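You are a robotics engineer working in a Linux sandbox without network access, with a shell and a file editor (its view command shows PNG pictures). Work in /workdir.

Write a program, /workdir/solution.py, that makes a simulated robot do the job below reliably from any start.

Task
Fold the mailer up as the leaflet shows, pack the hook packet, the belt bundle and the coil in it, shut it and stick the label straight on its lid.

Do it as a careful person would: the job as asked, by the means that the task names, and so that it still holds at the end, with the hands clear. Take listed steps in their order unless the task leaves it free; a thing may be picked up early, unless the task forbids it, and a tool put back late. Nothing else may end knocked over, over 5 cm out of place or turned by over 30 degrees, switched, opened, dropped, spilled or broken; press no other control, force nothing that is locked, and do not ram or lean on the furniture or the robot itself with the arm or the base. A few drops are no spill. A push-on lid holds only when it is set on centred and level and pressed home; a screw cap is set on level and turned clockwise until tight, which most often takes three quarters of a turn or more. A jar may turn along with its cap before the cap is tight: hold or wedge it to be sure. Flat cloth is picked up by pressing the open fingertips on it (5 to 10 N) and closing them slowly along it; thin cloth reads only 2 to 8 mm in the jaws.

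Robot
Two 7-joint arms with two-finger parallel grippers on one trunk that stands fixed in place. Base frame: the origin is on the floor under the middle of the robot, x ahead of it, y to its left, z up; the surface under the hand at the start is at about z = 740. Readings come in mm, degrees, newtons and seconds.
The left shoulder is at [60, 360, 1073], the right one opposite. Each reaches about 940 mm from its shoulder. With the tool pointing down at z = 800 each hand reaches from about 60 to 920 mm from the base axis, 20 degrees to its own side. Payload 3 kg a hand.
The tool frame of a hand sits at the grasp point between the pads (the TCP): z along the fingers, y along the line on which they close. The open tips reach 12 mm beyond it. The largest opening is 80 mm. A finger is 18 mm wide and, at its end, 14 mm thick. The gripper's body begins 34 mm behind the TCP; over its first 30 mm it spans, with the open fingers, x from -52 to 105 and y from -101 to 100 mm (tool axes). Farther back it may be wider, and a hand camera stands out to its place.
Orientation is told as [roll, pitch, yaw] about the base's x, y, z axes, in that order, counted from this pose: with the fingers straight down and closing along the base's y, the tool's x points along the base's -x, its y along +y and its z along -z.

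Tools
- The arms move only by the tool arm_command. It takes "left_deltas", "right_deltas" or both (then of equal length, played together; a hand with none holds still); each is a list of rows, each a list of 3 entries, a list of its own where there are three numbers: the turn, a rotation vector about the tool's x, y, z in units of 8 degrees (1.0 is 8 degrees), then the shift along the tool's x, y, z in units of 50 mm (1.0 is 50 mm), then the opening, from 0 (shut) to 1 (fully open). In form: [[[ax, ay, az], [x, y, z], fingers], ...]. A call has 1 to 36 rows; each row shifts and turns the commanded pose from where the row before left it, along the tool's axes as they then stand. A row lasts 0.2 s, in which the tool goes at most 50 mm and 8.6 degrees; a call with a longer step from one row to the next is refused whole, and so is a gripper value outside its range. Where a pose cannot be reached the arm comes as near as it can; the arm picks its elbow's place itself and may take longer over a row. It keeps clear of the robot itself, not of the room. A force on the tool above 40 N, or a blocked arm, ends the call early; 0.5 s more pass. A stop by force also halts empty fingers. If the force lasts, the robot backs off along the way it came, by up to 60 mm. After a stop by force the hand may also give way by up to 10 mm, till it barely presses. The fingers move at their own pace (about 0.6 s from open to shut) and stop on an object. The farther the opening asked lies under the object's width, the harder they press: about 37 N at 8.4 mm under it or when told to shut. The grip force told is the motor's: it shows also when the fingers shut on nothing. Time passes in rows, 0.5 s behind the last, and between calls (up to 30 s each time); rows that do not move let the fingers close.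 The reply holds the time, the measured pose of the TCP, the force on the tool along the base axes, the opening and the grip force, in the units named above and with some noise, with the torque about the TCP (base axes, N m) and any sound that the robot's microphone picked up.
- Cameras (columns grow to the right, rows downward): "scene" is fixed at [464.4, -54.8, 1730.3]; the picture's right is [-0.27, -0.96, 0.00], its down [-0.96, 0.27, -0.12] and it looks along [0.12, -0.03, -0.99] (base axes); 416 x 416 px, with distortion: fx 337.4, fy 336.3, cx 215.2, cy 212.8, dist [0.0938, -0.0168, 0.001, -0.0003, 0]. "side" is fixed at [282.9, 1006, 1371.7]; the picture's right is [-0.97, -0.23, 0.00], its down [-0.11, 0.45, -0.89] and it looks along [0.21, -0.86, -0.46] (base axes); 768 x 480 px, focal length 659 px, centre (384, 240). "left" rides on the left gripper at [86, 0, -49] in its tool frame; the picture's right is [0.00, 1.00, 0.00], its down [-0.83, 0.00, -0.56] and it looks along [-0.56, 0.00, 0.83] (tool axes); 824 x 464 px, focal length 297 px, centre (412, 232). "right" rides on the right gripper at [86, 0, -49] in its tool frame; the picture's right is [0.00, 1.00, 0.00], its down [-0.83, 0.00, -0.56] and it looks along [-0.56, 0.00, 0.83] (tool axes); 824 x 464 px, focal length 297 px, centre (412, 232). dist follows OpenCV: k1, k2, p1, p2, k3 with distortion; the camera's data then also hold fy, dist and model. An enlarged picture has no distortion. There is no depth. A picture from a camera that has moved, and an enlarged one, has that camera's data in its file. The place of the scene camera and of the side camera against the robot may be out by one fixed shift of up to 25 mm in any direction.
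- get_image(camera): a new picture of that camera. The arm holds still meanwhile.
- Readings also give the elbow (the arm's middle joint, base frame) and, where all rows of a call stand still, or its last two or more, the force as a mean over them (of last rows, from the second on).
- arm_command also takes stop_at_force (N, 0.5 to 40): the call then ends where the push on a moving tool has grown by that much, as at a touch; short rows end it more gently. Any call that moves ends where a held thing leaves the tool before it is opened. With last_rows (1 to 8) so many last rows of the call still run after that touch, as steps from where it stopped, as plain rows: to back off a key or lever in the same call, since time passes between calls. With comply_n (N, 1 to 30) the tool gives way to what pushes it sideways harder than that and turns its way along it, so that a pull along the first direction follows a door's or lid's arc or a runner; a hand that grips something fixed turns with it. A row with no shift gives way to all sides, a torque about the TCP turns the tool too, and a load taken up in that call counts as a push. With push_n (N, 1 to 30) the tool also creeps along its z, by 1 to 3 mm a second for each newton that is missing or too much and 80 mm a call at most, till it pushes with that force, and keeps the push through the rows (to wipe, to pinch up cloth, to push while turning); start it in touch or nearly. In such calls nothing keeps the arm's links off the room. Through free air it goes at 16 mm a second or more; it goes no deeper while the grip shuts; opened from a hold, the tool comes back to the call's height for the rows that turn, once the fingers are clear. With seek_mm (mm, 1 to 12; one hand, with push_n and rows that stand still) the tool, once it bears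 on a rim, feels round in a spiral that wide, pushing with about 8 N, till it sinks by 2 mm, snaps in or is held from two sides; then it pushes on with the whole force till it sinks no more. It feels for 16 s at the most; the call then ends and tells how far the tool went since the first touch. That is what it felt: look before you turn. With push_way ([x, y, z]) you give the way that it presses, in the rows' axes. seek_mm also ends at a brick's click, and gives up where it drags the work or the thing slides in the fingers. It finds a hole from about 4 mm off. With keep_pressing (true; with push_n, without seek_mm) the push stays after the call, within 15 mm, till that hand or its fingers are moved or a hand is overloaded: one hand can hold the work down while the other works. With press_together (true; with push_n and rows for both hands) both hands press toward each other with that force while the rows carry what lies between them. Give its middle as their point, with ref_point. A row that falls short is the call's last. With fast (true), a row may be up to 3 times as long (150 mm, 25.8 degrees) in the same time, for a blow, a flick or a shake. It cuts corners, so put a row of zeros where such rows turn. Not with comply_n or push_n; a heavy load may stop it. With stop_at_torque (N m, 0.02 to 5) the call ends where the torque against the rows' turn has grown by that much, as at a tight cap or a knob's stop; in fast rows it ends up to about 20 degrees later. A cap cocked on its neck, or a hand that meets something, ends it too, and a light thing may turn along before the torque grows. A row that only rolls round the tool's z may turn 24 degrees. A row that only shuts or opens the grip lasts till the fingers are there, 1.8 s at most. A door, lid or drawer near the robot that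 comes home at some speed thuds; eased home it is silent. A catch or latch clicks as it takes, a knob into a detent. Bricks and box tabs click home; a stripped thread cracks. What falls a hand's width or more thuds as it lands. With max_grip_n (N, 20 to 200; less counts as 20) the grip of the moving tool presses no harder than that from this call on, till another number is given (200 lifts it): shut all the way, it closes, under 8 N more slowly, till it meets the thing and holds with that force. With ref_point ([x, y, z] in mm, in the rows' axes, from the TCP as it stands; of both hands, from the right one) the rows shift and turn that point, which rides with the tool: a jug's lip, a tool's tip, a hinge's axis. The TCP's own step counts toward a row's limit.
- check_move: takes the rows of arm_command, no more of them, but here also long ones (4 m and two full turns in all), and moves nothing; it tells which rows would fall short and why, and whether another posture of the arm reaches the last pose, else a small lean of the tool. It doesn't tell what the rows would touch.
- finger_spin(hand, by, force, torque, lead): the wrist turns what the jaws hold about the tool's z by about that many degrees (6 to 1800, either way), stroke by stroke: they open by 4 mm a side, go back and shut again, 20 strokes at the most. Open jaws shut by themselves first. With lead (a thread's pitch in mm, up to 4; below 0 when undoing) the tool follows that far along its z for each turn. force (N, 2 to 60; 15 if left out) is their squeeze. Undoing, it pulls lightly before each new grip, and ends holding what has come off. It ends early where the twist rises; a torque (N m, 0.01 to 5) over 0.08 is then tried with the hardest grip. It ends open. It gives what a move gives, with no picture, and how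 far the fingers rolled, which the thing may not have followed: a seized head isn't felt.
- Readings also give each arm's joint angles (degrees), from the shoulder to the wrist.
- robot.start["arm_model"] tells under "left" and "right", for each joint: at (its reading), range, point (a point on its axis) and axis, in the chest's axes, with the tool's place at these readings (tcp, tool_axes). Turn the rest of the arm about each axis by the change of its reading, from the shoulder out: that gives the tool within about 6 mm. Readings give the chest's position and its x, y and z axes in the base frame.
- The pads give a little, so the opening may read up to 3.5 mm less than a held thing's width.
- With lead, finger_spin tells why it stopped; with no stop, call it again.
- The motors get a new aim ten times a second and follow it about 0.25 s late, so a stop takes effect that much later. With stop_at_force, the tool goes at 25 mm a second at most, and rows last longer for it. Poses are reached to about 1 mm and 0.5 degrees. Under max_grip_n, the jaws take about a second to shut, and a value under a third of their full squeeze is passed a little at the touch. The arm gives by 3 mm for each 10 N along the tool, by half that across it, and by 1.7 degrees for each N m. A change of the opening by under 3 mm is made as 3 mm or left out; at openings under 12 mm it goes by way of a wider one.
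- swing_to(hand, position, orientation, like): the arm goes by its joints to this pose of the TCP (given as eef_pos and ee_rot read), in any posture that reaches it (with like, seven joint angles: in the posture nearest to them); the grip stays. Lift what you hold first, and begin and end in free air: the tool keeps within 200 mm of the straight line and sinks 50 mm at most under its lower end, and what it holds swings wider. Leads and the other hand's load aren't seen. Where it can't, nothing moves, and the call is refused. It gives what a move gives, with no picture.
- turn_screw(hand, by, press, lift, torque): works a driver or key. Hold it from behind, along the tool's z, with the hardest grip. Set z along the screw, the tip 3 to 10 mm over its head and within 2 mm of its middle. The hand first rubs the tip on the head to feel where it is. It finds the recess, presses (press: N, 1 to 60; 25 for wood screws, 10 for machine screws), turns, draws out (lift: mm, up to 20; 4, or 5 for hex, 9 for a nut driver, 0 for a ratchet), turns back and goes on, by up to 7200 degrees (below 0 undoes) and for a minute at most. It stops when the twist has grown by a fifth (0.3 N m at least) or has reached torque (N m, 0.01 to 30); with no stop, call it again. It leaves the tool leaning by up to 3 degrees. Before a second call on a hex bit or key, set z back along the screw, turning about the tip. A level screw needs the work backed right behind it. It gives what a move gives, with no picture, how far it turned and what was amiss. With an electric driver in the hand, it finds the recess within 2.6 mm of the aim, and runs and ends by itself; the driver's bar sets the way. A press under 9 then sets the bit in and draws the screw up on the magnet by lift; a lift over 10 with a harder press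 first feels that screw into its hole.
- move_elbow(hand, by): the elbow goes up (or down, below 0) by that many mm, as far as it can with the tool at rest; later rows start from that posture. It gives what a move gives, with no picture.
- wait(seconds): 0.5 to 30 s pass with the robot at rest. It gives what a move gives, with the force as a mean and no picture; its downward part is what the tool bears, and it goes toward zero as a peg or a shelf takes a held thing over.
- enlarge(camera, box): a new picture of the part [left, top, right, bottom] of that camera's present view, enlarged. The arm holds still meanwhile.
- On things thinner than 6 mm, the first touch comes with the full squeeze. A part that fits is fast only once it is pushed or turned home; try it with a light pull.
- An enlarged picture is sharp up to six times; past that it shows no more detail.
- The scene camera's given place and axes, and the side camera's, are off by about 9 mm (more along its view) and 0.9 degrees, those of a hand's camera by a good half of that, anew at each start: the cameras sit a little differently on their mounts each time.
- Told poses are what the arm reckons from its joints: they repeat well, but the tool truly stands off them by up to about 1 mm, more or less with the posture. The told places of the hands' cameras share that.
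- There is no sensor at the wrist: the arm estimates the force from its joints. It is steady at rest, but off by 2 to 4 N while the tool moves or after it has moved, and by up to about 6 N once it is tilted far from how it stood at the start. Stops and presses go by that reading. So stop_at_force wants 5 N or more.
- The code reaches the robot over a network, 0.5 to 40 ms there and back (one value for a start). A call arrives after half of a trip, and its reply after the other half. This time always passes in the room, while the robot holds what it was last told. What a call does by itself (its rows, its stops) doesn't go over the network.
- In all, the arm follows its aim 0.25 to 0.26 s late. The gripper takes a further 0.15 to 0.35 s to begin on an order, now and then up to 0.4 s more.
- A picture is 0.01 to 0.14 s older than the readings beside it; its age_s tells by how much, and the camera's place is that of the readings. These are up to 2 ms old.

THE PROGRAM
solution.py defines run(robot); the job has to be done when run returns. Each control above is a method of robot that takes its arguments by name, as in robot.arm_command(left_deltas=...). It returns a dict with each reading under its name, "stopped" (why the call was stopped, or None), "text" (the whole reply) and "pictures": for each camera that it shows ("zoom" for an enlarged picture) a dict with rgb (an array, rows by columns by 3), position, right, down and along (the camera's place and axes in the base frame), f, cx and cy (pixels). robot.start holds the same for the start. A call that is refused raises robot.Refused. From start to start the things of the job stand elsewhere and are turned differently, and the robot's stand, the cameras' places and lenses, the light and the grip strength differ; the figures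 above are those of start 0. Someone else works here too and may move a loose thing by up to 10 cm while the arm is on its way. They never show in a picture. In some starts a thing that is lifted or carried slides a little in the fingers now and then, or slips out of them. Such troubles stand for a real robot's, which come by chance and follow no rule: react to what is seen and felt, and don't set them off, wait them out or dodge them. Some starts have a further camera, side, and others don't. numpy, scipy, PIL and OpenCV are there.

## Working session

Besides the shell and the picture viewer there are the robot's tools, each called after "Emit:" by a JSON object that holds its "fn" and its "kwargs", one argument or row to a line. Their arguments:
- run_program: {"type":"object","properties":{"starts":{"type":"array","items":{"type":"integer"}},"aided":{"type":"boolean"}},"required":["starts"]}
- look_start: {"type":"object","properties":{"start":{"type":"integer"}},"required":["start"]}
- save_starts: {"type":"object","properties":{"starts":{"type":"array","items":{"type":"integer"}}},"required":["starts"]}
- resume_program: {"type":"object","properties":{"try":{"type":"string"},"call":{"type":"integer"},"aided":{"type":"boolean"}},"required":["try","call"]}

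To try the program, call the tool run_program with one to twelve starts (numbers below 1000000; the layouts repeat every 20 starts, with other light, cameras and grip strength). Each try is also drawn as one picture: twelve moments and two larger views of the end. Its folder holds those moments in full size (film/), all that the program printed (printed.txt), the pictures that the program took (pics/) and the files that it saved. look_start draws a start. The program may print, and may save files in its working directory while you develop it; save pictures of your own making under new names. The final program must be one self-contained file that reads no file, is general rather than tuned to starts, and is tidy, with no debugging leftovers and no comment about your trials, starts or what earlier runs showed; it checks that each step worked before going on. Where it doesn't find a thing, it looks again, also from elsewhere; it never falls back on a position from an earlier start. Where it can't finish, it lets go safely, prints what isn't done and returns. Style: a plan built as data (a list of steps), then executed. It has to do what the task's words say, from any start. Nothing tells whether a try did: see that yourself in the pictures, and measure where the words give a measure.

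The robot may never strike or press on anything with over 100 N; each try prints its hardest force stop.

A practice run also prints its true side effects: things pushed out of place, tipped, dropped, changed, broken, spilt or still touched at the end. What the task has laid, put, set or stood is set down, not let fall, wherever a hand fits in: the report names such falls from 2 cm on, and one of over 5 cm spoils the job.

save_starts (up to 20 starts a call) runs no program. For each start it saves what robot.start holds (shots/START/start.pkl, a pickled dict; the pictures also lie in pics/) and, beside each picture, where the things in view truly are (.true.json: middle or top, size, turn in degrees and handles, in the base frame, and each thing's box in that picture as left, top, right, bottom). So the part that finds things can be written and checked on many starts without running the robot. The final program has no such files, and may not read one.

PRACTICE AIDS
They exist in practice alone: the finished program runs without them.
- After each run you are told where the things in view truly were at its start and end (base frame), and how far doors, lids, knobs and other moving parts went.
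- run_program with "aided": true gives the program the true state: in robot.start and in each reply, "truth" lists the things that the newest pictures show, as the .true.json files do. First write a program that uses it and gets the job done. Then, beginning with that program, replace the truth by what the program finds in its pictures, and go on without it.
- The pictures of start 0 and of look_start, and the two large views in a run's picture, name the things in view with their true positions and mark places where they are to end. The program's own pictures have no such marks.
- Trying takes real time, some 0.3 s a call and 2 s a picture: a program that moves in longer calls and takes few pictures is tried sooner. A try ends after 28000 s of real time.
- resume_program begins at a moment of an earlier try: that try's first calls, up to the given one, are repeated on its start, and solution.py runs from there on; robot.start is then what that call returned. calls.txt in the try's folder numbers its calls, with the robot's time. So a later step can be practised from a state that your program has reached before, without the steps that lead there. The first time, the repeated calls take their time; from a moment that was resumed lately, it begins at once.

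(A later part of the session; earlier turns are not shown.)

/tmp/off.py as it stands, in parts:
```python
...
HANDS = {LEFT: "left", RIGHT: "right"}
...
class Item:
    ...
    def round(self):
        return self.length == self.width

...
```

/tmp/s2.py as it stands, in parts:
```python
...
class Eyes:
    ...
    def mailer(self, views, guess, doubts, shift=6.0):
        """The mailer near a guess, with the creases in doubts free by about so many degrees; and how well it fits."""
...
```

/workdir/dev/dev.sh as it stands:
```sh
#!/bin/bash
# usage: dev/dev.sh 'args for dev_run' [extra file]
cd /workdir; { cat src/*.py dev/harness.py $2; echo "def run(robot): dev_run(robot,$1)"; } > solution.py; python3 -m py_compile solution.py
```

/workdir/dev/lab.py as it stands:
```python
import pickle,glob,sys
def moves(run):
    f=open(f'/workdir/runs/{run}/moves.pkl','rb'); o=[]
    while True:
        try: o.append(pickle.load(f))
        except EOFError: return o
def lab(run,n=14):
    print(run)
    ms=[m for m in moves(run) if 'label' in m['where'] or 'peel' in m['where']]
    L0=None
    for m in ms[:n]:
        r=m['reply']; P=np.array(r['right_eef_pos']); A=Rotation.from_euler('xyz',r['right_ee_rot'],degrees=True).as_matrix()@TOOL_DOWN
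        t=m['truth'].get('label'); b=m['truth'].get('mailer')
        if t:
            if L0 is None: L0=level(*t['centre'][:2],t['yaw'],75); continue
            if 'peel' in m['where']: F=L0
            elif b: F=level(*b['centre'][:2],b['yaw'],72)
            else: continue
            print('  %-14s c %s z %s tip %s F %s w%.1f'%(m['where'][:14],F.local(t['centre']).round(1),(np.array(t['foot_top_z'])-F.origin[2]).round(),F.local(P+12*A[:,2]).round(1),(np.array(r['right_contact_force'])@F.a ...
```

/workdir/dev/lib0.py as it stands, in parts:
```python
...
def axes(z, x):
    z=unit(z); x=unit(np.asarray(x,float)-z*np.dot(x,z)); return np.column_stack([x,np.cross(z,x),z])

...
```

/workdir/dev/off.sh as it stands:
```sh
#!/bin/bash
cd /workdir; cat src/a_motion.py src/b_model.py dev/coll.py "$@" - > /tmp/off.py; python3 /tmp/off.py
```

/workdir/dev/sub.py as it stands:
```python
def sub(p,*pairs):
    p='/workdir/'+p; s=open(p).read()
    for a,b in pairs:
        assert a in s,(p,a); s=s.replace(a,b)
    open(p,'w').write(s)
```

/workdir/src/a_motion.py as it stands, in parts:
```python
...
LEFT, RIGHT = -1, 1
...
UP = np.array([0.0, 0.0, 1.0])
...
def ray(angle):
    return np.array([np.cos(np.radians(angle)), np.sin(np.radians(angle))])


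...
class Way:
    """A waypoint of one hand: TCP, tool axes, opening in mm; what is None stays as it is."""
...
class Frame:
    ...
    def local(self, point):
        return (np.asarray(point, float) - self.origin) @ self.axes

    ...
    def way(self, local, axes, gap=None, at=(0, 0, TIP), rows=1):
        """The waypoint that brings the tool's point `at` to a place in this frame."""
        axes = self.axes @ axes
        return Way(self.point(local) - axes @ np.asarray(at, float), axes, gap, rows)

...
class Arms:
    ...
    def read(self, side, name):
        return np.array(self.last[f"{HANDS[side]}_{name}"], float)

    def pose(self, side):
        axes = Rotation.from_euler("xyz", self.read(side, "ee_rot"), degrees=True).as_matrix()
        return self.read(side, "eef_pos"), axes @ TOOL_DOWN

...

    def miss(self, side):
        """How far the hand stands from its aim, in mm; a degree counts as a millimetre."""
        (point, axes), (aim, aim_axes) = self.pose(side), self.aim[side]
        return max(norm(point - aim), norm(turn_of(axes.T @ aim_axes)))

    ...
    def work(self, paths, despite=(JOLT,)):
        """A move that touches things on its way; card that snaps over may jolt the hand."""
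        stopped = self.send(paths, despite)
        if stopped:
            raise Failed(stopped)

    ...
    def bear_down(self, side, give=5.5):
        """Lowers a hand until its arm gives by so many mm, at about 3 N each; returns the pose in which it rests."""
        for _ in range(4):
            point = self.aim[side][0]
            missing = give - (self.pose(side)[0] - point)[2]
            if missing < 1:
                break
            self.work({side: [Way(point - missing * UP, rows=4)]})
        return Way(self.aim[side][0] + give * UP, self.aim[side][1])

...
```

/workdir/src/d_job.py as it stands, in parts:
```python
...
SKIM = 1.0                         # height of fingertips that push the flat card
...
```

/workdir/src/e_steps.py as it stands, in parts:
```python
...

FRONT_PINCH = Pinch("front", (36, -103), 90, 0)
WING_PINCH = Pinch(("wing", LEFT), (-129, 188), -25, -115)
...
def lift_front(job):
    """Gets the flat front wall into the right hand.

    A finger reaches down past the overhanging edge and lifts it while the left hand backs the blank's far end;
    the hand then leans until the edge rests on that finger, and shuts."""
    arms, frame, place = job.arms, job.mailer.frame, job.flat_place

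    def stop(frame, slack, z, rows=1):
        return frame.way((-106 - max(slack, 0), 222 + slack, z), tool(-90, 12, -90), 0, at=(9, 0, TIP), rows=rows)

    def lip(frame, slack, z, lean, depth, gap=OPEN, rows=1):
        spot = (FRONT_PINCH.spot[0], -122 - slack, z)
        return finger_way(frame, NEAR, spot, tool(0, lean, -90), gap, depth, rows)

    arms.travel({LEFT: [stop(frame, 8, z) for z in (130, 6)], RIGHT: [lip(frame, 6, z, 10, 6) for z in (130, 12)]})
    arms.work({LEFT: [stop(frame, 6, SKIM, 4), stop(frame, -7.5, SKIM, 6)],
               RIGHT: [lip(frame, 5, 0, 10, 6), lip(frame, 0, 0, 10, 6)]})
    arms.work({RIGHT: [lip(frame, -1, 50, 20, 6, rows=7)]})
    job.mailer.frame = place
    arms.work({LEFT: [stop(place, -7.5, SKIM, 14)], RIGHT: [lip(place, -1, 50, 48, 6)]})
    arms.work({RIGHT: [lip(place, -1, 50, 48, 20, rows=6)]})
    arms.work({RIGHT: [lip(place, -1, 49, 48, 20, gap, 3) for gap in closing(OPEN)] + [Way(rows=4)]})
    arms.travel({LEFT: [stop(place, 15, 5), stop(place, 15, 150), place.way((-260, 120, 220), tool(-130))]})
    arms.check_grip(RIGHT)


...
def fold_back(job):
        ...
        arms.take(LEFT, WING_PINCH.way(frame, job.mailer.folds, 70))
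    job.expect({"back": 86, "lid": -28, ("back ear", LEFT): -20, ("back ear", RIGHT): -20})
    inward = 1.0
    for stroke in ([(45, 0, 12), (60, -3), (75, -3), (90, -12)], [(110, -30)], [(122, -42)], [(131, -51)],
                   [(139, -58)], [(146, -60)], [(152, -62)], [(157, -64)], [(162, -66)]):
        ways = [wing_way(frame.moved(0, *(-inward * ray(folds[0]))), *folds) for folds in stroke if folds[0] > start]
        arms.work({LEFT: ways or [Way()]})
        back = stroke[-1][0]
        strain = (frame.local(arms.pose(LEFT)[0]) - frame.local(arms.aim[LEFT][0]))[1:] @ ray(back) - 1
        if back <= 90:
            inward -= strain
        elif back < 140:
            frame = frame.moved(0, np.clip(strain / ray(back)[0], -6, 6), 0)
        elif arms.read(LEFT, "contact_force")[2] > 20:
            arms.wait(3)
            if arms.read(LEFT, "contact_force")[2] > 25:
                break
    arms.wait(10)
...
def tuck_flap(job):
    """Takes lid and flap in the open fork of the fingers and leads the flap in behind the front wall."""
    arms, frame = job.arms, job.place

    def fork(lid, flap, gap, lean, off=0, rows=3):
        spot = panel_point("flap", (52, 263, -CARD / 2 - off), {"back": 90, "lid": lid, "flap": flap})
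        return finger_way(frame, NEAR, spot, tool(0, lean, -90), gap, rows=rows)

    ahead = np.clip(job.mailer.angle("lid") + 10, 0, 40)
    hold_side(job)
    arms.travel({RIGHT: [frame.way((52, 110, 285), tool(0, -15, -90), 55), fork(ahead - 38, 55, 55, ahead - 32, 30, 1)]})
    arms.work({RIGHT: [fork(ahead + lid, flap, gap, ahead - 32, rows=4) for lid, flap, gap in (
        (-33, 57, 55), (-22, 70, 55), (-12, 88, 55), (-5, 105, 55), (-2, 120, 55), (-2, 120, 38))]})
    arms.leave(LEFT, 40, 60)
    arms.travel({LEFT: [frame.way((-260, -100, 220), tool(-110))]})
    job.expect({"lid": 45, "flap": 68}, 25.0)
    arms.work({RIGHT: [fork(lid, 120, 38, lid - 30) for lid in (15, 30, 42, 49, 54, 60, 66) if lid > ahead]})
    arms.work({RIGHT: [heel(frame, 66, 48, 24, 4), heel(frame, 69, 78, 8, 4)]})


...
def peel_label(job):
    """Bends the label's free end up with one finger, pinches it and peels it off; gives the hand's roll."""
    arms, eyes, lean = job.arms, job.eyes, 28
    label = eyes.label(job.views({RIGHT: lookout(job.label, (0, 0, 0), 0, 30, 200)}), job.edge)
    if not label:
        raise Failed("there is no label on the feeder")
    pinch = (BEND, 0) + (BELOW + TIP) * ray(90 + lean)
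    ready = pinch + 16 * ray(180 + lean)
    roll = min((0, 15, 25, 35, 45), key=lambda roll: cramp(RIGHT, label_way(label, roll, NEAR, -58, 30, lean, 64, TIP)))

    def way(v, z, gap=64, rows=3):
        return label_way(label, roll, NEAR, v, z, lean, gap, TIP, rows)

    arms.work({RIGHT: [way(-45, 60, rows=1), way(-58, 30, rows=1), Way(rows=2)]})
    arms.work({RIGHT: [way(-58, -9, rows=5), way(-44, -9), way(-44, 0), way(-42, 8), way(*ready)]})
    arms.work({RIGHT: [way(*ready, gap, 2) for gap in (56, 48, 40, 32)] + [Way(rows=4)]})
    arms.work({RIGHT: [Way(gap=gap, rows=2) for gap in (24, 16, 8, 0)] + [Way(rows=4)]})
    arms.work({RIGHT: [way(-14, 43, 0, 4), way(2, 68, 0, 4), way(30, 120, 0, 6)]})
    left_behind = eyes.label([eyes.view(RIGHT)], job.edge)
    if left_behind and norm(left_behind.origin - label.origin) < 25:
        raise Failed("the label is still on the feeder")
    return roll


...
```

```bash
cd /workdir && awk '/== 15/,/== 16/' runs/080_start21/log.txt | sed -E 's/J\[[^]]*\]//g' | cut -c1-170 | tail -12; awk '/== 16/,0' runs/080_start31/log.txt | sed -E 's/J\[[^]]*\]//g' | cut -c1-130 | grep -E 'peel|!!|LABEL'; dev/off.sh dev/lab.py <<'E'
lab('080_start31',13)
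for n in (22,34,32,36,21): lab('080_start%d'%n,6)
E
```

```text
319 798.8 leave:328/tuck_flap L[-2,0,0] w40.3  >462,-11,741 y-90 t0 
320 800.7 tuck_flap:1518/shut_lid L[-2,-1,2] w40.3  >462,-11,742 y-90 t0 
321 806.3 tuck_flap:1520/shut_lid R[1,0,4] w38.3  >467,-11,741 y-90 t0 li=65 fl=111
322 808.4 tuck_flap:1521/shut_lid R[2,1,3] w77.5  >458,-12,741 y-92 t0 fl=106
323 811.4 shut_lid:1534 R[0,0,8] w77.5 m3  >458,-12,741 y-92 t0 li=92 fl=88
324 821.9 wait:331/shut_lid R[0,0,8] w77.5  >458,-12,741 y-92 t0 
325 823.3 shut_lid:1536 R[-1,-1,1] w77.5  >458,-12,741 y-92 t0 
326 826.5 views:880/look L[-1,1,1] w79.9  R[0,1,1] w77.5  >458,-12,741 y-92 t0 
LOOK True [0.89] 1.9s at [455.6, -12.1, -92.5] off [-2.4, -0.1, -0.5] tilt 0 | li 90/92 | true fr=89 ba=91 li=92 fl=88 Lw=94 Lfe=90 Lbe=90 Lo=90 Lt=86 Li=94 Rw=94 Rfe=90 
   J [[140, 22, -129, 138, 37, 60, -100], [-86, 61, 109, 137, -48, 70, -39]]
-- saved s15 at call 328, real 1646 s
== 16 stick the label on
344 860.3 views:880/peel_label R[-1,3,1] w77.7  >455,48,741 y-92 t0 
346 864.5 peel_label:1565/stick_label R[-1,0,1] w63.8  >455,48,741 y-92 t0 
347 868.4 peel_label:1566/stick_label R[-1,0,0] w63.8  >455,48,741 y-92 t0 
348 871.4 peel_label:1567/stick_label R[-2,2,1] w31.6  >455,48,741 y-92 t0 
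349 874.5 peel_label:1568/stick_label R[-2,2,1] w0.0  >455,48,741 y-92 t0 
350 877.9 peel_label:1569/stick_label R[-2,0,-1] w0.0  >455,48,741 y-92 t0 
!! Trouble at 'stick the label on': the label is still on the feeder
LABEL_ON None
361 894.2 views:880/peel_label R[-1,1,1] w79.6  >455,48,741 y-92 t0 
363 898.6 peel_label:1565/stick_label R[-2,0,2] w63.6  >455,48,741 y-92 t0 
364 902.5 peel_label:1566/stick_label R[-3,0,1] w63.8  >455,48,741 y-92 t0 
365 905.5 peel_label:1567/stick_label R[-2,0,1] w31.6  >455,48,741 y-92 t0 
366 909.8 peel_label:1568/stick_label R[-1,0,0] w0.4  >455,48,741 y-92 t0 
367 913.2 peel_label:1569/stick_label R[-2,0,0] w0.4  >455,48,741 y-92 t0 
LABEL_ON [0.15926396 1.7070493  0.74078065]
!! ok to step 16
080_start31
  views:880/peel c [ 0.   0.  -0.3] z [-1.  1.] tip [ 18.6   2.2 106.5] F [-3. -1.  1.] w77.7 d 120.1 0 
  peel_label:156 c [ 0.   0.  -0.3] z [-1.  1.] tip [  0.4 -22.3  34.2] F [-1. -1.  1.] w63.8 d 53.0 0 
  peel_label:156 c [0.4 2.  7.7] z [-0. 17.] tip [ 1.  -5.1 17.2] F [-1. -1.  0.] w63.8 d 23.8 0 
  peel_label:156 c [-0.1 15.3 -0.3] z [-0. -0.] tip [  0.9 -19.1   9.8] F [-2. -1.  1.] w31.6 d 45.1 0 
  peel_label:156 c [-0.1 15.3 -0.3] z [-0. -0.] tip [  0.9 -19.1   9.8] F [-2. -1.  1.] w0.0 d 45.1 0 
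  peel_label:156 c [-0.1 15.3 -0.3] z [-0. -0.] tip [  0.   37.5 109.4] F [-0. -2. -1.] w0.0 d 121.4 0 
  views:880/look c [244.8 154.6   2.7] z [3. 3.] tip [ 20.7   3.4 145.9] F [-1. -1.  1.] w79.6 d 314.2 0 [455.0, 48.0]
  stick_label:16 c [244.8 154.6   2.7] z [3. 3.] tip [ 21.2   2.5 146.3] F [-0. -0.  0.] w79.6 d 314.4 0 [455.0, 48.0]
  views:880/peel c [-0.1 15.3 -0.3] z [-0. -0.] tip [ 19.7   1.9 106.5] F [-1. -1.  1.] w79.6 d 121.0 0 
  peel_label:156 c [-0.1 15.3 -0.3] z [-0. -0.] tip [ 0.9 -7.2 34.3] F [ 0. -2.  2.] w63.6 d 53.2 0 
  peel_label:156 c [ 0.3 17.3  8.7] z [-0. 17.] tip [ 0.6 10.6 17.8] F [-1. -3.  1.] w63.8 d 23.2 0 
  peel_label:156 c [ 0.3 17.3  8.7] z [-0. 17.] tip [ 1.2 -3.5  9.9] F [-1. -2.  1.] w31.6 d 28.9 0 
080_start22
  views:880/peel c [ 0.   0.  -0.3] z [-1.  1.] tip [ 20.3   0.2 106.7] F [-2.  1.  0.] w78.4 d 120.6 0 
  peel_label:156 c [ 0.   0.  -0.3] z [-1.  1.] tip [ -0.  -23.9  34.5] F [-1.  1.  2.] w64.4 d 54.1 0 
  peel_label:156 c [-0.3  2.2  7.7] z [-0. 15.] tip [ 0.2 -6.3 16.9] F [-1. -1.  0.] w64.4 d 24.3 0 
  peel_label:156 c [-0.3  2.2  7.7] z [-0. 15.] tip [  0.2 -20.6  10.4] F [-1.  1.  1.] w32.4 d 31.4 0 
  peel_label:156 c [-0.5  8.  12.7] z [-0. 27.] tip [ -0.  -20.4  10.3] F [-1.  2.  1.] w0.4 d 35.0 0 
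080_start34
  views:880/peel c [ 0.   0.  -0.3] z [-1.  1.] tip [ 20.   -0.8 107.1] F [-2.  3.  0.] w77.7 d 120.9 0 
  peel_label:156 c [ 0.   0.  -0.3] z [-1.  1.] tip [  5.3 -25.3  35.8] F [-1.  4.  2.] w63.7 d 54.9 0 
  peel_label:156 c [0.2 1.4 7.7] z [-0. 15.] tip [ 5.5 -8.2 19.2] F [ 0.  2. -2.] w63.7 d 25.7 0 
  peel_label:156 c [1.  2.  7.7] z [-0. 16.] tip [  5.2 -21.6  11.8] F [-2.  5. -1.] w32.2 d 31.8 0 
  peel_label:156 c [ 0.4  7.8 13.7] z [-0. 27.] tip [  5.8 -21.8  11.8] F [-2.  4. -1.] w0.5 d 35.5 0 
080_start32
  views:880/peel c [ 0.   0.  -0.3] z [-1.  1.] tip [ 18.1   1.4 107.3] F [-0. -1.  0.] w77.8 d 120.9 0 
  peel_label:156 c [ 0.   0.  -0.3] z [-1.  1.] tip [ -0.4 -22.4  34.4] F [-1. -1.  2.] w63.7 d 53.3 0 
  peel_label:156 c [0.3 2.  7.7] z [-0. 17.] tip [-0.7 -5.7 17.7] F [-0. -1.  1.] w63.7 d 24.5 0 
  peel_label:156 c [0.3 2.  8.7] z [-0. 17.] tip [ -0.7 -19.1  10. ] F [-0.  0.  1.] w31.7 d 29.3 0 
  peel_label:156 c [ 0.3  8.1 13.7] z [-0. 28.] tip [ -0.7 -19.6  10.1] F [-1. -2.  1.] w0.3 d 34.0 1 
080_start36
  views:880/peel c [ 0.   0.  -0.3] z [-1.  1.] tip [ 18.1  -1.8 106.6] F [-1. -0. -1.] w77.8 d 120.2 0 
  peel_label:156 c [ 0.   0.  -0.3] z [-1.  1.] tip [ -0.8 -24.9  34.3] F [-1.  1. -1.] w63.7 d 54.5 0 
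  peel_label:156 c [0.6 1.3 7.7] z [-0. 15.] tip [-1.2 -7.7 17.5] F [-2. -1. -2.] w63.7 d 25.2 0 
  peel_label:156 c [0.3 2.2 7.7] z [-0. 15.] tip [ -1.8 -21.   10. ] F [-0.  0.  0.] w31.7 d 31.7 0 
  peel_label:156 c [ 0.4  7.6 13.7] z [-0. 27.] tip [ -1.7 -20.6  10.3] F [-1.  2.  1.] w0.3 d 34.7 0 
080_start21
  views:880/peel c [ 0.   0.  -0.3] z [-1.  1.] tip [ 18.5  -1.8 106.2] F [-0. -1.  0.] w77.5 d 119.8 0 
  peel_label:156 c [ 0.   0.  -0.3] z [-1.  1.] tip [  0.5 -24.1  33.9] F [-1.  1.  1.] w63.4 d 53.8 0 
  peel_label:156 c [0.3 2.2 7.7] z [-0. 15.] tip [-0.4 -7.5 17.4] F [-1.  1. -1.] w63.7 d 25.4 0 
  peel_label:156 c [0.3 2.2 7.7] z [-0. 15.] tip [ -0.3 -21.    9.5] F [-1.  0.  2.] w31.7 d 31.4 0 
  peel_label:156 c [-0.6  8.2 12.7] z [-0. 27.] tip [ -0.2 -20.5   9.9] F [-2.  3.  1.] w0.3 d 35.2 0 
```

```bash
cd /workdir && python3 - <<'E'
exec(open('/workdir/dev/sub.py').read())
sub('src/e_steps.py',
('''    arms.work({LEFT: [stop(frame, 6, SKIM, 4), stop(frame, -7.5, SKIM, 6)],
               RIGHT: [lip(frame, 5, 0, 10, 6), lip(frame, 0, 0, 10, 6)]})
    arms.work({RIGHT: [lip(frame, -1, 50, 20, 6, rows=7)]})
    job.mailer.frame = place
    arms.work({LEFT: [stop(place, -7.5, SKIM, 14)], RIGHT: [lip(place, -1, 50, 48, 6)]})
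''','''    arms.work({RIGHT: [lip(frame, 5, 0, 10, 6), lip(frame, 0, 0, 10, 6)]})
    for low in (0.6, 0.0, -0.6):
        arms.work({LEFT: [stop(frame, 6, low, 5), stop(frame, 0, low, 4), stop(frame, -7.5, low, 10), Way()]})
        if (arms.give(LEFT) - arms.give(RIGHT)) @ frame.axes[:, 1] > 2.8:
            break
    arms.work({RIGHT: [lip(frame, -1, 50, 20, 6, rows=7)]})
    job.mailer.frame = place
    arms.work({LEFT: [stop(place, -7.5, low, 14)], RIGHT: [lip(place, -1, 50, 48, 6)]})
'''),
('''        strain = (frame.local(arms.pose(LEFT)[0]) - frame.local(arms.aim[LEFT][0]))[1:] @ ray(back) - 1
''','''        strain = (arms.give(LEFT) @ frame.axes)[1:] @ ray(back) - 1
'''),
('''    arms.work({RIGHT: [fork(lid, 120, 38, lid - 30) for lid in (15, 30, 42, 49, 54, 60, 66) if lid > ahead]})
''','''    arms.work({RIGHT: [fork(lid, 130, 32, lid - 30) for lid in (15, 30, 42, 49, 54, 60, 66) if lid > ahead]})
'''),
('''(-2, 120, 55), (-2, 120, 38))]})''','''(-2, 120, 55), (-2, 120, 38), (-2, 130, 32))]})'''),
('''[way(*ready, gap, 2) for gap in (56, 48, 40, 32)]''','''[way(*ready, gap) for gap in (56, 48, 40, 32)]'''))
sub('src/a_motion.py',
('''    def miss(self, side):''','''    def give(self, side):
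        """How far the hand is pushed off its aim."""
        return self.pose(side)[0] - self.aim[side][0]

    def miss(self, side):'''),
('''            point = self.aim[side][0]
            missing = give - (self.pose(side)[0] - point)[2]
            if missing < 1:
                break
            self.work({side: [Way(point - missing * UP, rows=4)]})
''','''            missing = give - self.give(side)[2]
            if missing < 1:
                break
            self.work({side: [Way(self.aim[side][0] - missing * UP, rows=4)]})
'''))
E
dev/dev.sh "state='080_start24/s2.pkl',last=3,truth_folds=False"
```

```text
(no output)
```

Emit:
{"fn": "resume_program", "kwargs": {
  "try": "080_start24",
  "call": 50,
  "aided": true
}}

```text
start 24: the program ran to its end; ended at 180 s after 18 calls; force stops 0; side effects: none; picture: runs/082_start24/film.png
truly, at the start (base frame, mm): mailer middle [508.0, -65.0, 741.0], turned -109.0 degrees; hook packet middle [455.0, 245.0, 748.0], turned -6.0 degrees; mailer inside top [512.0, -67.0, 743.0], turned -109.0 degrees; belt bundle middle [404.0, 168.0, 748.0], turned -133.0 degrees; coil middle [605.0, 316.0, 748.0], turned 142.0 degrees; label middle [683.0, -401.0, 815.0], turned -91.0 degrees; mailer right back ear middle [551.0, -211.0, 741.0], turned to 0.0 degrees (shut 90.0, open 0.0); mailer right outer wall middle [464.0, -196.0, 741.0], turned to -0.0 degrees (shut 90.0, open 0.0); mailer right wall top middle [452.0, -232.0, 741.0], turned to 0.0 degrees (shut 90.0, open 0.0); mailer right inner wall middle [440.0, -268.0, 741.0], turned to 0.0 degrees (shut 90.0, open 0.0); mailer right lid wing middle [637.0, -233.0, 741.0], turned to 0.0 degrees (shut 90.0, open 0.0); mailer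 left inner wall middle [576.0, 137.0, 741.0], turned to 0.0 degrees (shut 90.0, open 0.0); mailer right front ear middle [386.0, -155.0, 741.0], turned to -0.0 degrees (shut 90.0, open 0.0); mailer back wall middle [592.0, -94.0, 741.0], turned to -0.0 degrees (shut 90.0, open 0.0); mailer left wall top middle [564.0, 101.0, 741.0], turned to 0.0 degrees (shut 90.0, open 0.0); mailer lid middle [674.0, -121.0, 741.0], turned to -0.0 degrees (shut 90.0, open 0.0)
truly, at the end (base frame, mm): mailer middle [479.0, -18.0, 742.0], turned -90.0 degrees; hook packet middle [439.0, 330.0, 748.0], turned 0.0 degrees; mailer inside top [483.0, -18.0, 743.0], turned -90.0 degrees; belt bundle middle [378.0, 421.0, 748.0], turned -133.0 degrees; coil middle [605.0, 316.0, 748.0], turned 142.0 degrees; label middle [683.0, -401.0, 815.0], turned -91.0 degrees; mailer right front ear middle [417.0, -142.0, 773.0], turned to 0.0 degrees (shut 90.0, open 0.0); mailer right inner wall middle [480.0, -231.0, 742.0], turned to 0.0 degrees (shut 90.0, open 0.0); mailer right wall top middle [480.0, -193.0, 742.0], turned to 0.1 degrees (shut 90.0, open 0.0); mailer left inner wall middle [478.0, 196.0, 742.0], turned to 0.1 degrees (shut 90.0, open 0.0); mailer right outer wall middle [479.0, -156.0, 742.0], turned to 0.5 degrees (shut 90.0, open 0.0); mailer left wall top middle [479.0, 158.0, 742.0], turned to 0.1 degrees (shut 90.0, open 0.0); mailer left front ear middle [416.0, 106.0, 773.0], turned to 0.0 degrees (shut 90.0, open 0.0); mailer right back ear middle [566.0, -141.0, 742.0], turned to 1.0 degrees (shut 90.0, open 0.0); mailer left outer wall middle [479.0, 120.0, 742.0], turned to 0.1 degrees (shut 90.0, open 0.0); mailer left back ear middle [566.0, 107.0, 742.0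], turned to 0.0 degrees (shut 90.0, open 0.0)
truly, parts that move: mailer right back ear turns from 90 (shut) to 0 (open) degrees: 0 at the start, 0 to 1 on the way, 1 at the end; mailer right outer wall turns from 90 (shut) to 0 (open) degrees: -0 at the start, -0 to 0.7 on the way, 0.5 at the end; mailer right wall top turns from 90 (shut) to 0 (open) degrees: 0 at the start, 0 to 0.1 on the way, 0.1 at the end; mailer right inner wall turns from 90 (shut) to 0 (open) degrees: 0 at the start, 0 to 0 on the way, 0 at the end; mailer right lid wing turns from 90 (shut) to 0 (open) degrees: 0 at the start, 0 to 0 on the way, 0 at the end; mailer left inner wall turns from 90 (shut) to 0 (open) degrees: 0 at the start, 0 to 0.1 on the way, 0.1 at the end; mailer right front ear turns from 90 (shut) to 0 (open) degrees: -0 at the start, -0 to -0 on the way, 0 at the end; mailer back wall turns from 90 (shut) to 0 (open) degrees: -0 at the start, -0.1 to 4.1 on the way, -0.1 at the end
ok to step 3
```

```bash
cd /workdir; r=$(ls runs | tail -1); sed -E 's/J\[[^]]*\]//g' runs/$r/log.txt | cut -c1-140 | head -24;  dev/off.sh dev/lab.py <<E
for m in [m for m in moves('$r') if m['where'].startswith('lift_front')]: print(m['n'],*[(np.array(m['reply'][h+'_eef_pos'])-m['aim'][s][0]).round(1) for s,h in HANDS.items()])
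E
```

```text
== 3 fold the front wall up
 51 128.0  L[1,0,0] w80.0 >434,1,742 y-90 t0 
 52 128.8  R[1,2,0] w79.6 >434,1,742 y-90 t0 
 53 133.3 lift_front:1208/fold_front L[0,-1,2] w0.0 R[0,2,1] w79.6  >434,1,742 y-90 t0 
 54 134.5 lift_front:1209/fold_front R[0,0,0] w79.6  >435,1,742 y-90 t0 
 55 139.0 lift_front:1211/fold_front L[8,3,0] w0.0 m3 >431,1,742 y-90 t0 
 56 141.0 lift_front:1214/fold_front R[-3,-1,-1] w80.0  >431,0,766 y-90 t11 ba=4 li=5 fl=2
 57 144.3 lift_front:1216/fold_front L[1,0,1] w0.0 R[-2,1,1] w79.6  >477,-4,770 y-89 t10 
 58 146.1 lift_front:1217/fold_front R[-2,1,2] w80.0  >480,-11,769 y-87 t9 li=3
 59 151.6 lift_front:1218/fold_front R[2,0,4] w2.7  >464,-15,745 y-88 t3 fr=37 li=0
 60 155.4 lift_front:1219/fold_front L[0,0,-1] w0.0 >463,-15,745 y-89 t2 ba=2
 61 160.7 fold_front:1234 R[0,0,2] w2.7 >481,-18,743 y-91 t1 fr=127
 62 170.3 wait:334/fold_front >482,-18,743 y-91 t1 
 63 173.4 fold_front:1236 R[0,1,0] w2.7  >480,-17,743 y-90 t1 fr=79
 64 175.4 leave:330/fold_front R[0,1,2] w39.8  >479,-18,742 y-90 t0 fr=75 ba=-0
 65 176.7 leave:331/fold_front R[0,1,-2] w39.8 >479,-18,742 y-90 t0 
 66 179.3 views:883/look L[1,1,-1] w80.0 R[0,1,0] w79.6 >479,-18,742 y-90 t0 
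LOOK True [0.99] 2.3s at [478.6, -19.1, -89.8] off [-0.4, -1.1, 0.2] tilt 0 | fr 73/75 | true fr=75
   J [[36, -12, -23, 136, 11, 52, -84], [22, -12, -9, 136, 15, 53, -86]]
-- saved s3 at call 68, real 115 s
!! ok to step 3
53 [ 0.2 -0.3 -0.1] [ 0.  -0.5 -1. ]
54 [-0.1 -0.4  0.1] [ 0.2 -0.  -0.4]
55 [ 2.7  1.7 -0. ] [-2.1 -0.8 -0.6]
56 [ 1.5  0.8 -0.1] [-1.1 -0.1 -0.7]
57 [ 0.5  0.1 -0.1] [-0.3  0.2 -0. ]
58 [ 0.5 -0.2  0.2] [-0.2 -0.2  0. ]
59 [ 0.5 -0.   0.2] [ 0.1 -0.3  0.6]
60 [ 0.5  0.1 -0.2] [-0.2 -0.1  0.6]
```

```bash
cd /workdir && for r in 080_start{22,34,31,32,36,21,23} 079_start{29,35}; do echo -n "$r "; grep -E 'lift_front' runs/$r/log.txt | sed -n 3,7p | grep -oE '>[-0-9,]+ y[-0-9]+ t[0-9]+' | tr '\n' ' '; echo; done
```

```text
080_start22 >330,177,768 y-90 t11 >418,176,770 y-89 t11 >420,172,770 y-88 t9 >400,168,746 y-89 t4 >400,168,746 y-89 t4 
080_start34 >429,68,768 y-90 t11 >477,65,770 y-89 t11 >479,59,770 y-88 t9 >461,55,745 y-89 t4 >460,54,745 y-89 t3 
080_start31 >382,188,768 y-90 t10 >456,184,770 y-89 t10 >458,179,769 y-88 t9 >439,175,745 y-89 t4 >438,175,745 y-89 t4 
080_start32 >435,167,766 y-88 t10 >473,166,767 y-89 t10 >476,162,765 y-88 t10 >478,155,750 y-86 t7 >475,155,749 y-86 t7 
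080_start36 >476,127,767 y-90 t11 >501,124,770 y-89 t11 >503,118,769 y-88 t10 >485,115,746 y-88 t4 >484,115,746 y-88 t3 
080_start21 >380,-3,768 y-89 t10 >447,-5,770 y-89 t10 >449,-11,770 y-88 t9 >432,-15,745 y-89 t3 >432,-15,745 y-89 t3 
080_start23 >430,28,766 y-88 t11 >467,27,770 y-89 t11 >469,21,769 y-88 t10 >450,18,746 y-89 t4 >450,18,746 y-89 t4 
079_start29 >382,188,767 y-90 t11 >441,185,770 y-89 t11 >444,180,770 y-87 t10 >426,176,746 y-88 t3 >425,176,746 y-88 t3 
079_start35 >335,59,767 y-89 t11 >434,57,770 y-89 t11 >436,51,769 y-87 t10 >422,49,748 y-88 t6 >419,48,746 y-88 t4 
```

```bash
cd /workdir && sed -i 's/FRONT_PINCH = Pinch("front", (36, -103), 90, 0)/FRONT_PINCH = Pinch("front", (40, -103), 90, 0)/' src/e_steps.py && dev/dev.sh 'truth_folds=False' && python3 dev/fake.py 4
```

```text
ok to step 16
4 robot time 751 spot (np.int64(460), -10)
```

Emit:
{"fn": "run_program", "kwargs": {
  "starts": [23,44,25,26,30,37,38,39,40,47,48,53],
  "aided": true
}}

```text
start 23: the program ran to its end; ended at 998 s after 408 calls; force stops 4, the hardest at 49 N; side effects: none; picture: runs/083_start23/film.png
truly, at the start (base frame, mm): mailer middle [570.0, -25.0, 741.0], turned 71.0 degrees; hook packet middle [390.0, 428.0, 748.0], turned 131.0 degrees; mailer inside top [566.0, -24.0, 743.0], turned 71.0 degrees; belt bundle middle [669.0, 289.0, 748.0], turned 164.0 degrees; coil middle [565.0, 273.0, 748.0], turned 50.0 degrees; label middle [572.0, -390.0, 815.0], turned -60.0 degrees; mailer left front ear middle [611.0, -171.0, 741.0], turned to -0.0 degrees (shut 90.0, open 0.0); mailer left outer wall middle [525.0, -155.0, 741.0], turned to -0.0 degrees (shut 90.0, open 0.0); mailer front wall middle [653.0, -54.0, 741.0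], turned to 0.0 degrees (shut 90.0, open 0.0); mailer left wall top middle [512.0, -191.0, 741.0], turned to 0.0 degrees (shut 90.0, open 0.0); mailer left inner wall middle [500.0, -226.0, 741.0], turned to 0.0 degrees (shut 90.0, open 0.0); mailer right inner wall middle [640.0, 176.0, 741.0], turned to 0.0 degrees (shut 90.0, open 0.0); label feeder middle [605.0, -371.0, 777.0], turned -60.0 degrees; mailer right wall top middle [628.0, 141.0, 741.0], turned to 0.0 degrees (shut 90.0, open 0.0); mailer left back ear middle [447.0, -113.0, 741.0], turned to 0.0 degrees (shut 90.0, open 0.0); mailer right back ear middle [529.0, 121.0, 741.0], turned to 0.0 degrees (shut 90.0, open 0.0)
truly, at the end (base frame, mm): mailer middle [467.0, 24.0, 741.0], turned -122.0 degrees; hook packet middle [460.0, 22.0, 751.0], turned 150.0 degrees; mailer inside top [471.0, 22.0, 743.0], turned -122.0 degrees; belt bundle middle [427.0, -27.0, 751.0], turned -178.0 degrees; coil middle [496.0, 80.0, 751.0], turned 63.0 degrees; label middle [452.0, 0.0, 865.0], turned -123.0 degrees; mailer tuck flap middle [416.0, 56.0, 857.0], turned to 61.4 degrees (shut 90.0, open 0.0); mailer lid middle [476.0, 19.0, 841.0], turned to 53.9 degrees (shut 90.0, open 0.0); mailer right lid wing middle [415.0, -52.0, 819.0], turned to 89.0 degrees (shut 90.0, open 0.0); mailer left lid wing middle [511.0, 104.0, 820.0], turned to 91.8 degrees (shut 90.0, open 0.0); mailer right wall top middle [415.0, -61.0, 811.0], turned to 84.8 degrees (shut 90.0, open 0.0); mailer left wall top middle [520.0, 109.0, 811.0], turned to 85.6 degrees (shut 90.0, open 0.0); mailer back wall middle [513.0, -4.0, 776.0], turned to 91.1 degrees (shut 90.0, open 0.0); mailer front wall middle [422.0, 52.0, 776.0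], turned to 90.9 degrees (shut 90.0, open 0.0); mailer right inner wall middle [417.0, -58.0, 777.0], turned to 94.5 degrees (shut 90.0, open 0.0); mailer left inner wall middle [518.0, 106.0, 777.0], turned to 93.8 degrees (shut 90.0, open 0.0)
truly, parts that move: mailer left front ear turns from 90 (shut) to 0 (open) degrees: -0 at the start, -0.2 to 161.5 on the way, 89.5 at the end; mailer left outer wall turns from 90 (shut) to 0 (open) degrees: -0 at the start, -0.6 to 90.4 on the way, 89.6 at the end; mailer front wall turns from 90 (shut) to 0 (open) degrees: 0 at the start, 0 to 124.8 on the way, 90.9 at the end; mailer left wall top turns from 90 (shut) to 0 (open) degrees: 0 at the start, -0.1 to 99.2 on the way, 85.6 at the end; mailer left inner wall turns from 90 (shut) to 0 (open) degrees: 0 at the start, -0.1 to 107 on the way, 93.8 at the end; mailer right inner wall turns from 90 (shut) to 0 (open) degrees: 0 at the start, 0 to 105.1 on the way, 94.5 at the end; mailer right wall top turns from 90 (shut) to 0 (open) degrees: 0 at the start, -0.6 to 99.3 on the way, 84.8 at the end; mailer left back ear turns from 90 (shut) to 0 (open) degrees: 0 at the start, -65.7 to 150.1 on the way, 89.5 at the end
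Trouble at 'shut the lid': stopped in row 2 (right hand): the held thing left the tool; the commanded pose is now the measured one
Trouble at 'stick the label on': there is no label on the feeder
Trouble at 'stick the label on': there is no label on the feeder
GAVE UP at stick the label on : the check does not hold

start 44: the program ran to its end; ended at 947 s after 382 calls; force stops 0; side effects: none; picture: runs/083_start44/film.png
truly, at the start (base frame, mm): mailer middle [508.0, -65.0, 741.0], turned -108.0 degrees; hook packet middle [455.0, 245.0, 748.0], turned -6.0 degrees; mailer inside top [512.0, -67.0, 743.0], turned -108.0 degrees; belt bundle middle [403.0, 168.0, 748.0], turned -133.0 degrees; coil middle [605.0, 316.0, 748.0], turned 142.0 degrees; label middle [683.0, -401.0, 815.0], turned -91.0 degrees; mailer left inner wall middle [576.0, 137.0, 741.0], turned to 0.0 degrees (shut 90.0, open 0.0); mailer right lid wing middle [637.0, -232.0, 741.0], turned to 0.0 degrees (shut 90.0, open 0.0); label feeder middle [721.0, -402.0, 777.0], turned -91.0 degrees; mailer right back ear middle [551.0, -210.0, 741.0], turned to 0.0 degrees (shut 90.0, open 0.0); mailer left wall top middle [564.0, 102.0, 741.0], turned to 0.0 degrees (shut 90.0, open 0.0); mailer left outer wall middle [552.0, 66.0, 741.0], turned to -0.0 degrees (shut 90.0, open 0.0); mailer right wall top middle [452.0, -232.0, 741.0], turned to 0.0 degrees (shut 90.0, open 0.0); mailer right inner wall middle [440.0, -267.0, 741.0], turned to 0.0 degrees (shut 90.0, open 0.0); mailer right outer wall middle [464.0, -196.0, 741.0], turned to -0.0 degrees (shut 90.0, open 0.0); mailer left front ear middle [465.0, 80.0, 741.0], turned to -0.0 degrees (shut 90.0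, open 0.0)
truly, at the end (base frame, mm): mailer middle [457.0, -14.0, 741.0], turned -92.0 degrees; hook packet middle [458.0, -16.0, 751.0], turned -1.0 degrees; mailer inside top [461.0, -14.0, 743.0], turned -92.0 degrees; belt bundle middle [456.0, -71.0, 751.0], turned -89.0 degrees; coil middle [459.0, 42.0, 751.0], turned -172.0 degrees; label middle [456.0, -23.0, 810.0], turned -92.0 degrees; mailer lid middle [457.0, -14.0, 808.0], turned to 91.5 degrees (shut 90.0, open 0.0); mailer right wall top middle [454.0, -114.0, 811.0], turned to 83.7 degrees (shut 90.0, open 0.0); mailer left wall top middle [460.0, 86.0, 811.0], turned to 83.4 degrees (shut 90.0, open 0.0); mailer back wall middle [510.0, -16.0, 776.0], turned to 91.0 degrees (shut 90.0, open 0.0); mailer right lid wing middle [456.0, -105.0, 783.0], turned to 92.9 degrees (shut 90.0, open 0.0); mailer front wall middle [402.0, -12.0, 776.0], turned to 89.3 degrees (shut 90.0, open 0.0); mailer tuck flap middle [405.0, -12.0, 775.0], turned to 88.1 degrees (shut 90.0, open 0.0); mailer right inner wall middle [454.0, -110.0, 777.0], turned to 95.7 degrees (shut 90.0, open 0.0); mailer right outer wall middle [453.0, -117.0, 776.0], turned to 89.6 degrees (shut 90.0, open 0.0); mailer left lid wing middle [461.0, 76.0, 783.0], turned to 94.6 degrees (shut 90.0, open 0.0)
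truly, parts that move: mailer left inner wall turns from 90 (shut) to 0 (open) degrees: 0 at the start, 0 to 108.1 on the way, 95.9 at the end; mailer right lid wing turns from 90 (shut) to 0 (open) degrees: 0 at the start, 0 to 158 on the way, 92.9 at the end; mailer right back ear turns from 90 (shut) to 0 (open) degrees: 0 at the start, -62 to 148.7 on the way, 89.5 at the end; mailer left wall top turns from 90 (shut) to 0 (open) degrees: 0 at the start, 0 to 99.1 on the way, 83.4 at the end; mailer left outer wall turns from 90 (shut) to 0 (open) degrees: -0 at the start, -0.5 to 90.4 on the way, 89.6 at the end; mailer right wall top turns from 90 (shut) to 0 (open) degrees: 0 at the start, -0.7 to 99.1 on the way, 83.7 at the end; mailer right inner wall turns from 90 (shut) to 0 (open) degrees: 0 at the start, 0 to 100 on the way, 95.7 at the end; mailer right outer wall turns from 90 (shut) to 0 (open) degrees: -0 at the start, -4.9 to 90.4 on the way, 89.6 at the end
Trouble at 'stick the label on': there is no label on the feeder
ok to step 16

start 25: the program ran to its end; ended at 871 s after 350 calls; force stops 2, the hardest at 46 N; side effects: none; picture: runs/083_start25/film.png
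truly, at the start (base frame, mm): mailer middle [474.0, -111.0, 741.0], turned -86.0 degrees; hook packet middle [418.0, 236.0, 748.0], turned -163.0 degrees; mailer inside top [478.0, -111.0, 743.0], turned -86.0 degrees; belt bundle middle [637.0, 129.0, 748.0], turned 68.0 degrees; coil middle [380.0, 138.0, 748.0], turned -50.0 degrees; label middle [549.0, -457.0, 815.0], turned -66.0 degrees; label feeder middle [584.0, -442.0, 777.0], turned -66.0 degrees; mailer right inner wall middle [490.0, -323.0, 741.0], turned to 0.0 degrees (shut 90.0, open 0.0); mailer right wall top middle [487.0, -286.0, 741.0], turned to 0.0 degrees (shut 90.0, open 0.0); mailer right back ear middle [570.0, -228.0, 741.0], turned to 0.0 degrees (shut 90.0, open 0.0); mailer right outer wall middle [484.0, -249.0, 741.0], turned to -0.0 degrees (shut 90.0, open 0.0); mailer right lid wing middle [657.0, -215.0, 741.0], turned to 0.0 degrees (shut 90.0, open 0.0); mailer left inner wall middle [459.0, 102.0, 741.0], turned to 0.0 degrees (shut 90.0, open 0.0); mailer left back ear middle [552.0, 19.0, 741.0], turned to 0.0 degrees (shut 90.0, open 0.0); mailer left wall top middle [461.0, 64.0, 741.0], turned to 0.0 degrees (shut 90.0, open 0.0); mailer left lid wing middle [640.0, 19.0, 741.0], turned to 0.0 degrees (shut 90.0, open 0.0)
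truly, at the end (base frame, mm): mailer middle [553.0, -45.0, 741.0], turned -115.0 degrees; hook packet middle [549.0, -44.0, 751.0], turned 154.0 degrees; mailer inside top [557.0, -47.0, 743.0], turned -115.0 degrees; belt bundle middle [523.0, -114.0, 770.0], turned 161.0 degrees; coil middle [574.0, 10.0, 751.0], turned -35.0 degrees; label middle [549.0, -457.0, 815.0], turned -66.0 degrees; mailer right lid wing middle [511.0, -128.0, 820.0], turned to 89.1 degrees (shut 90.0, open 0.0); mailer right wall top middle [511.0, -136.0, 811.0], turned to 83.0 degrees (shut 90.0, open 0.0); mailer left lid wing middle [587.0, 37.0, 820.0], turned to 96.2 degrees (shut 90.0, open 0.0); mailer left wall top middle [595.0, 46.0, 811.0], turned to 86.5 degrees (shut 90.0, open 0.0); mailer lid middle [563.0, -50.0, 841.0], turned to 54.1 degrees (shut 90.0, open 0.0); mailer tuck flap middle [499.0, -20.0, 856.0], turned to 63.0 degrees (shut 90.0, open 0.0); mailer right back ear middle [538.0, -149.0, 774.0], turned to 89.5 degrees (shut 90.0, open 0.0); mailer right outer wall middle [510.0, -139.0, 776.0], turned to 89.6 degrees (shut 90.0, open 0.0); mailer right inner wall middle [513.0, -133.0, 777.0], turned to 96.4 degrees (shut 90.0, open 0.0); mailer left front ear middle [568.0, 58.0, 774.0], turned to 89.5 degrees (shut 90.0, open 0.0)
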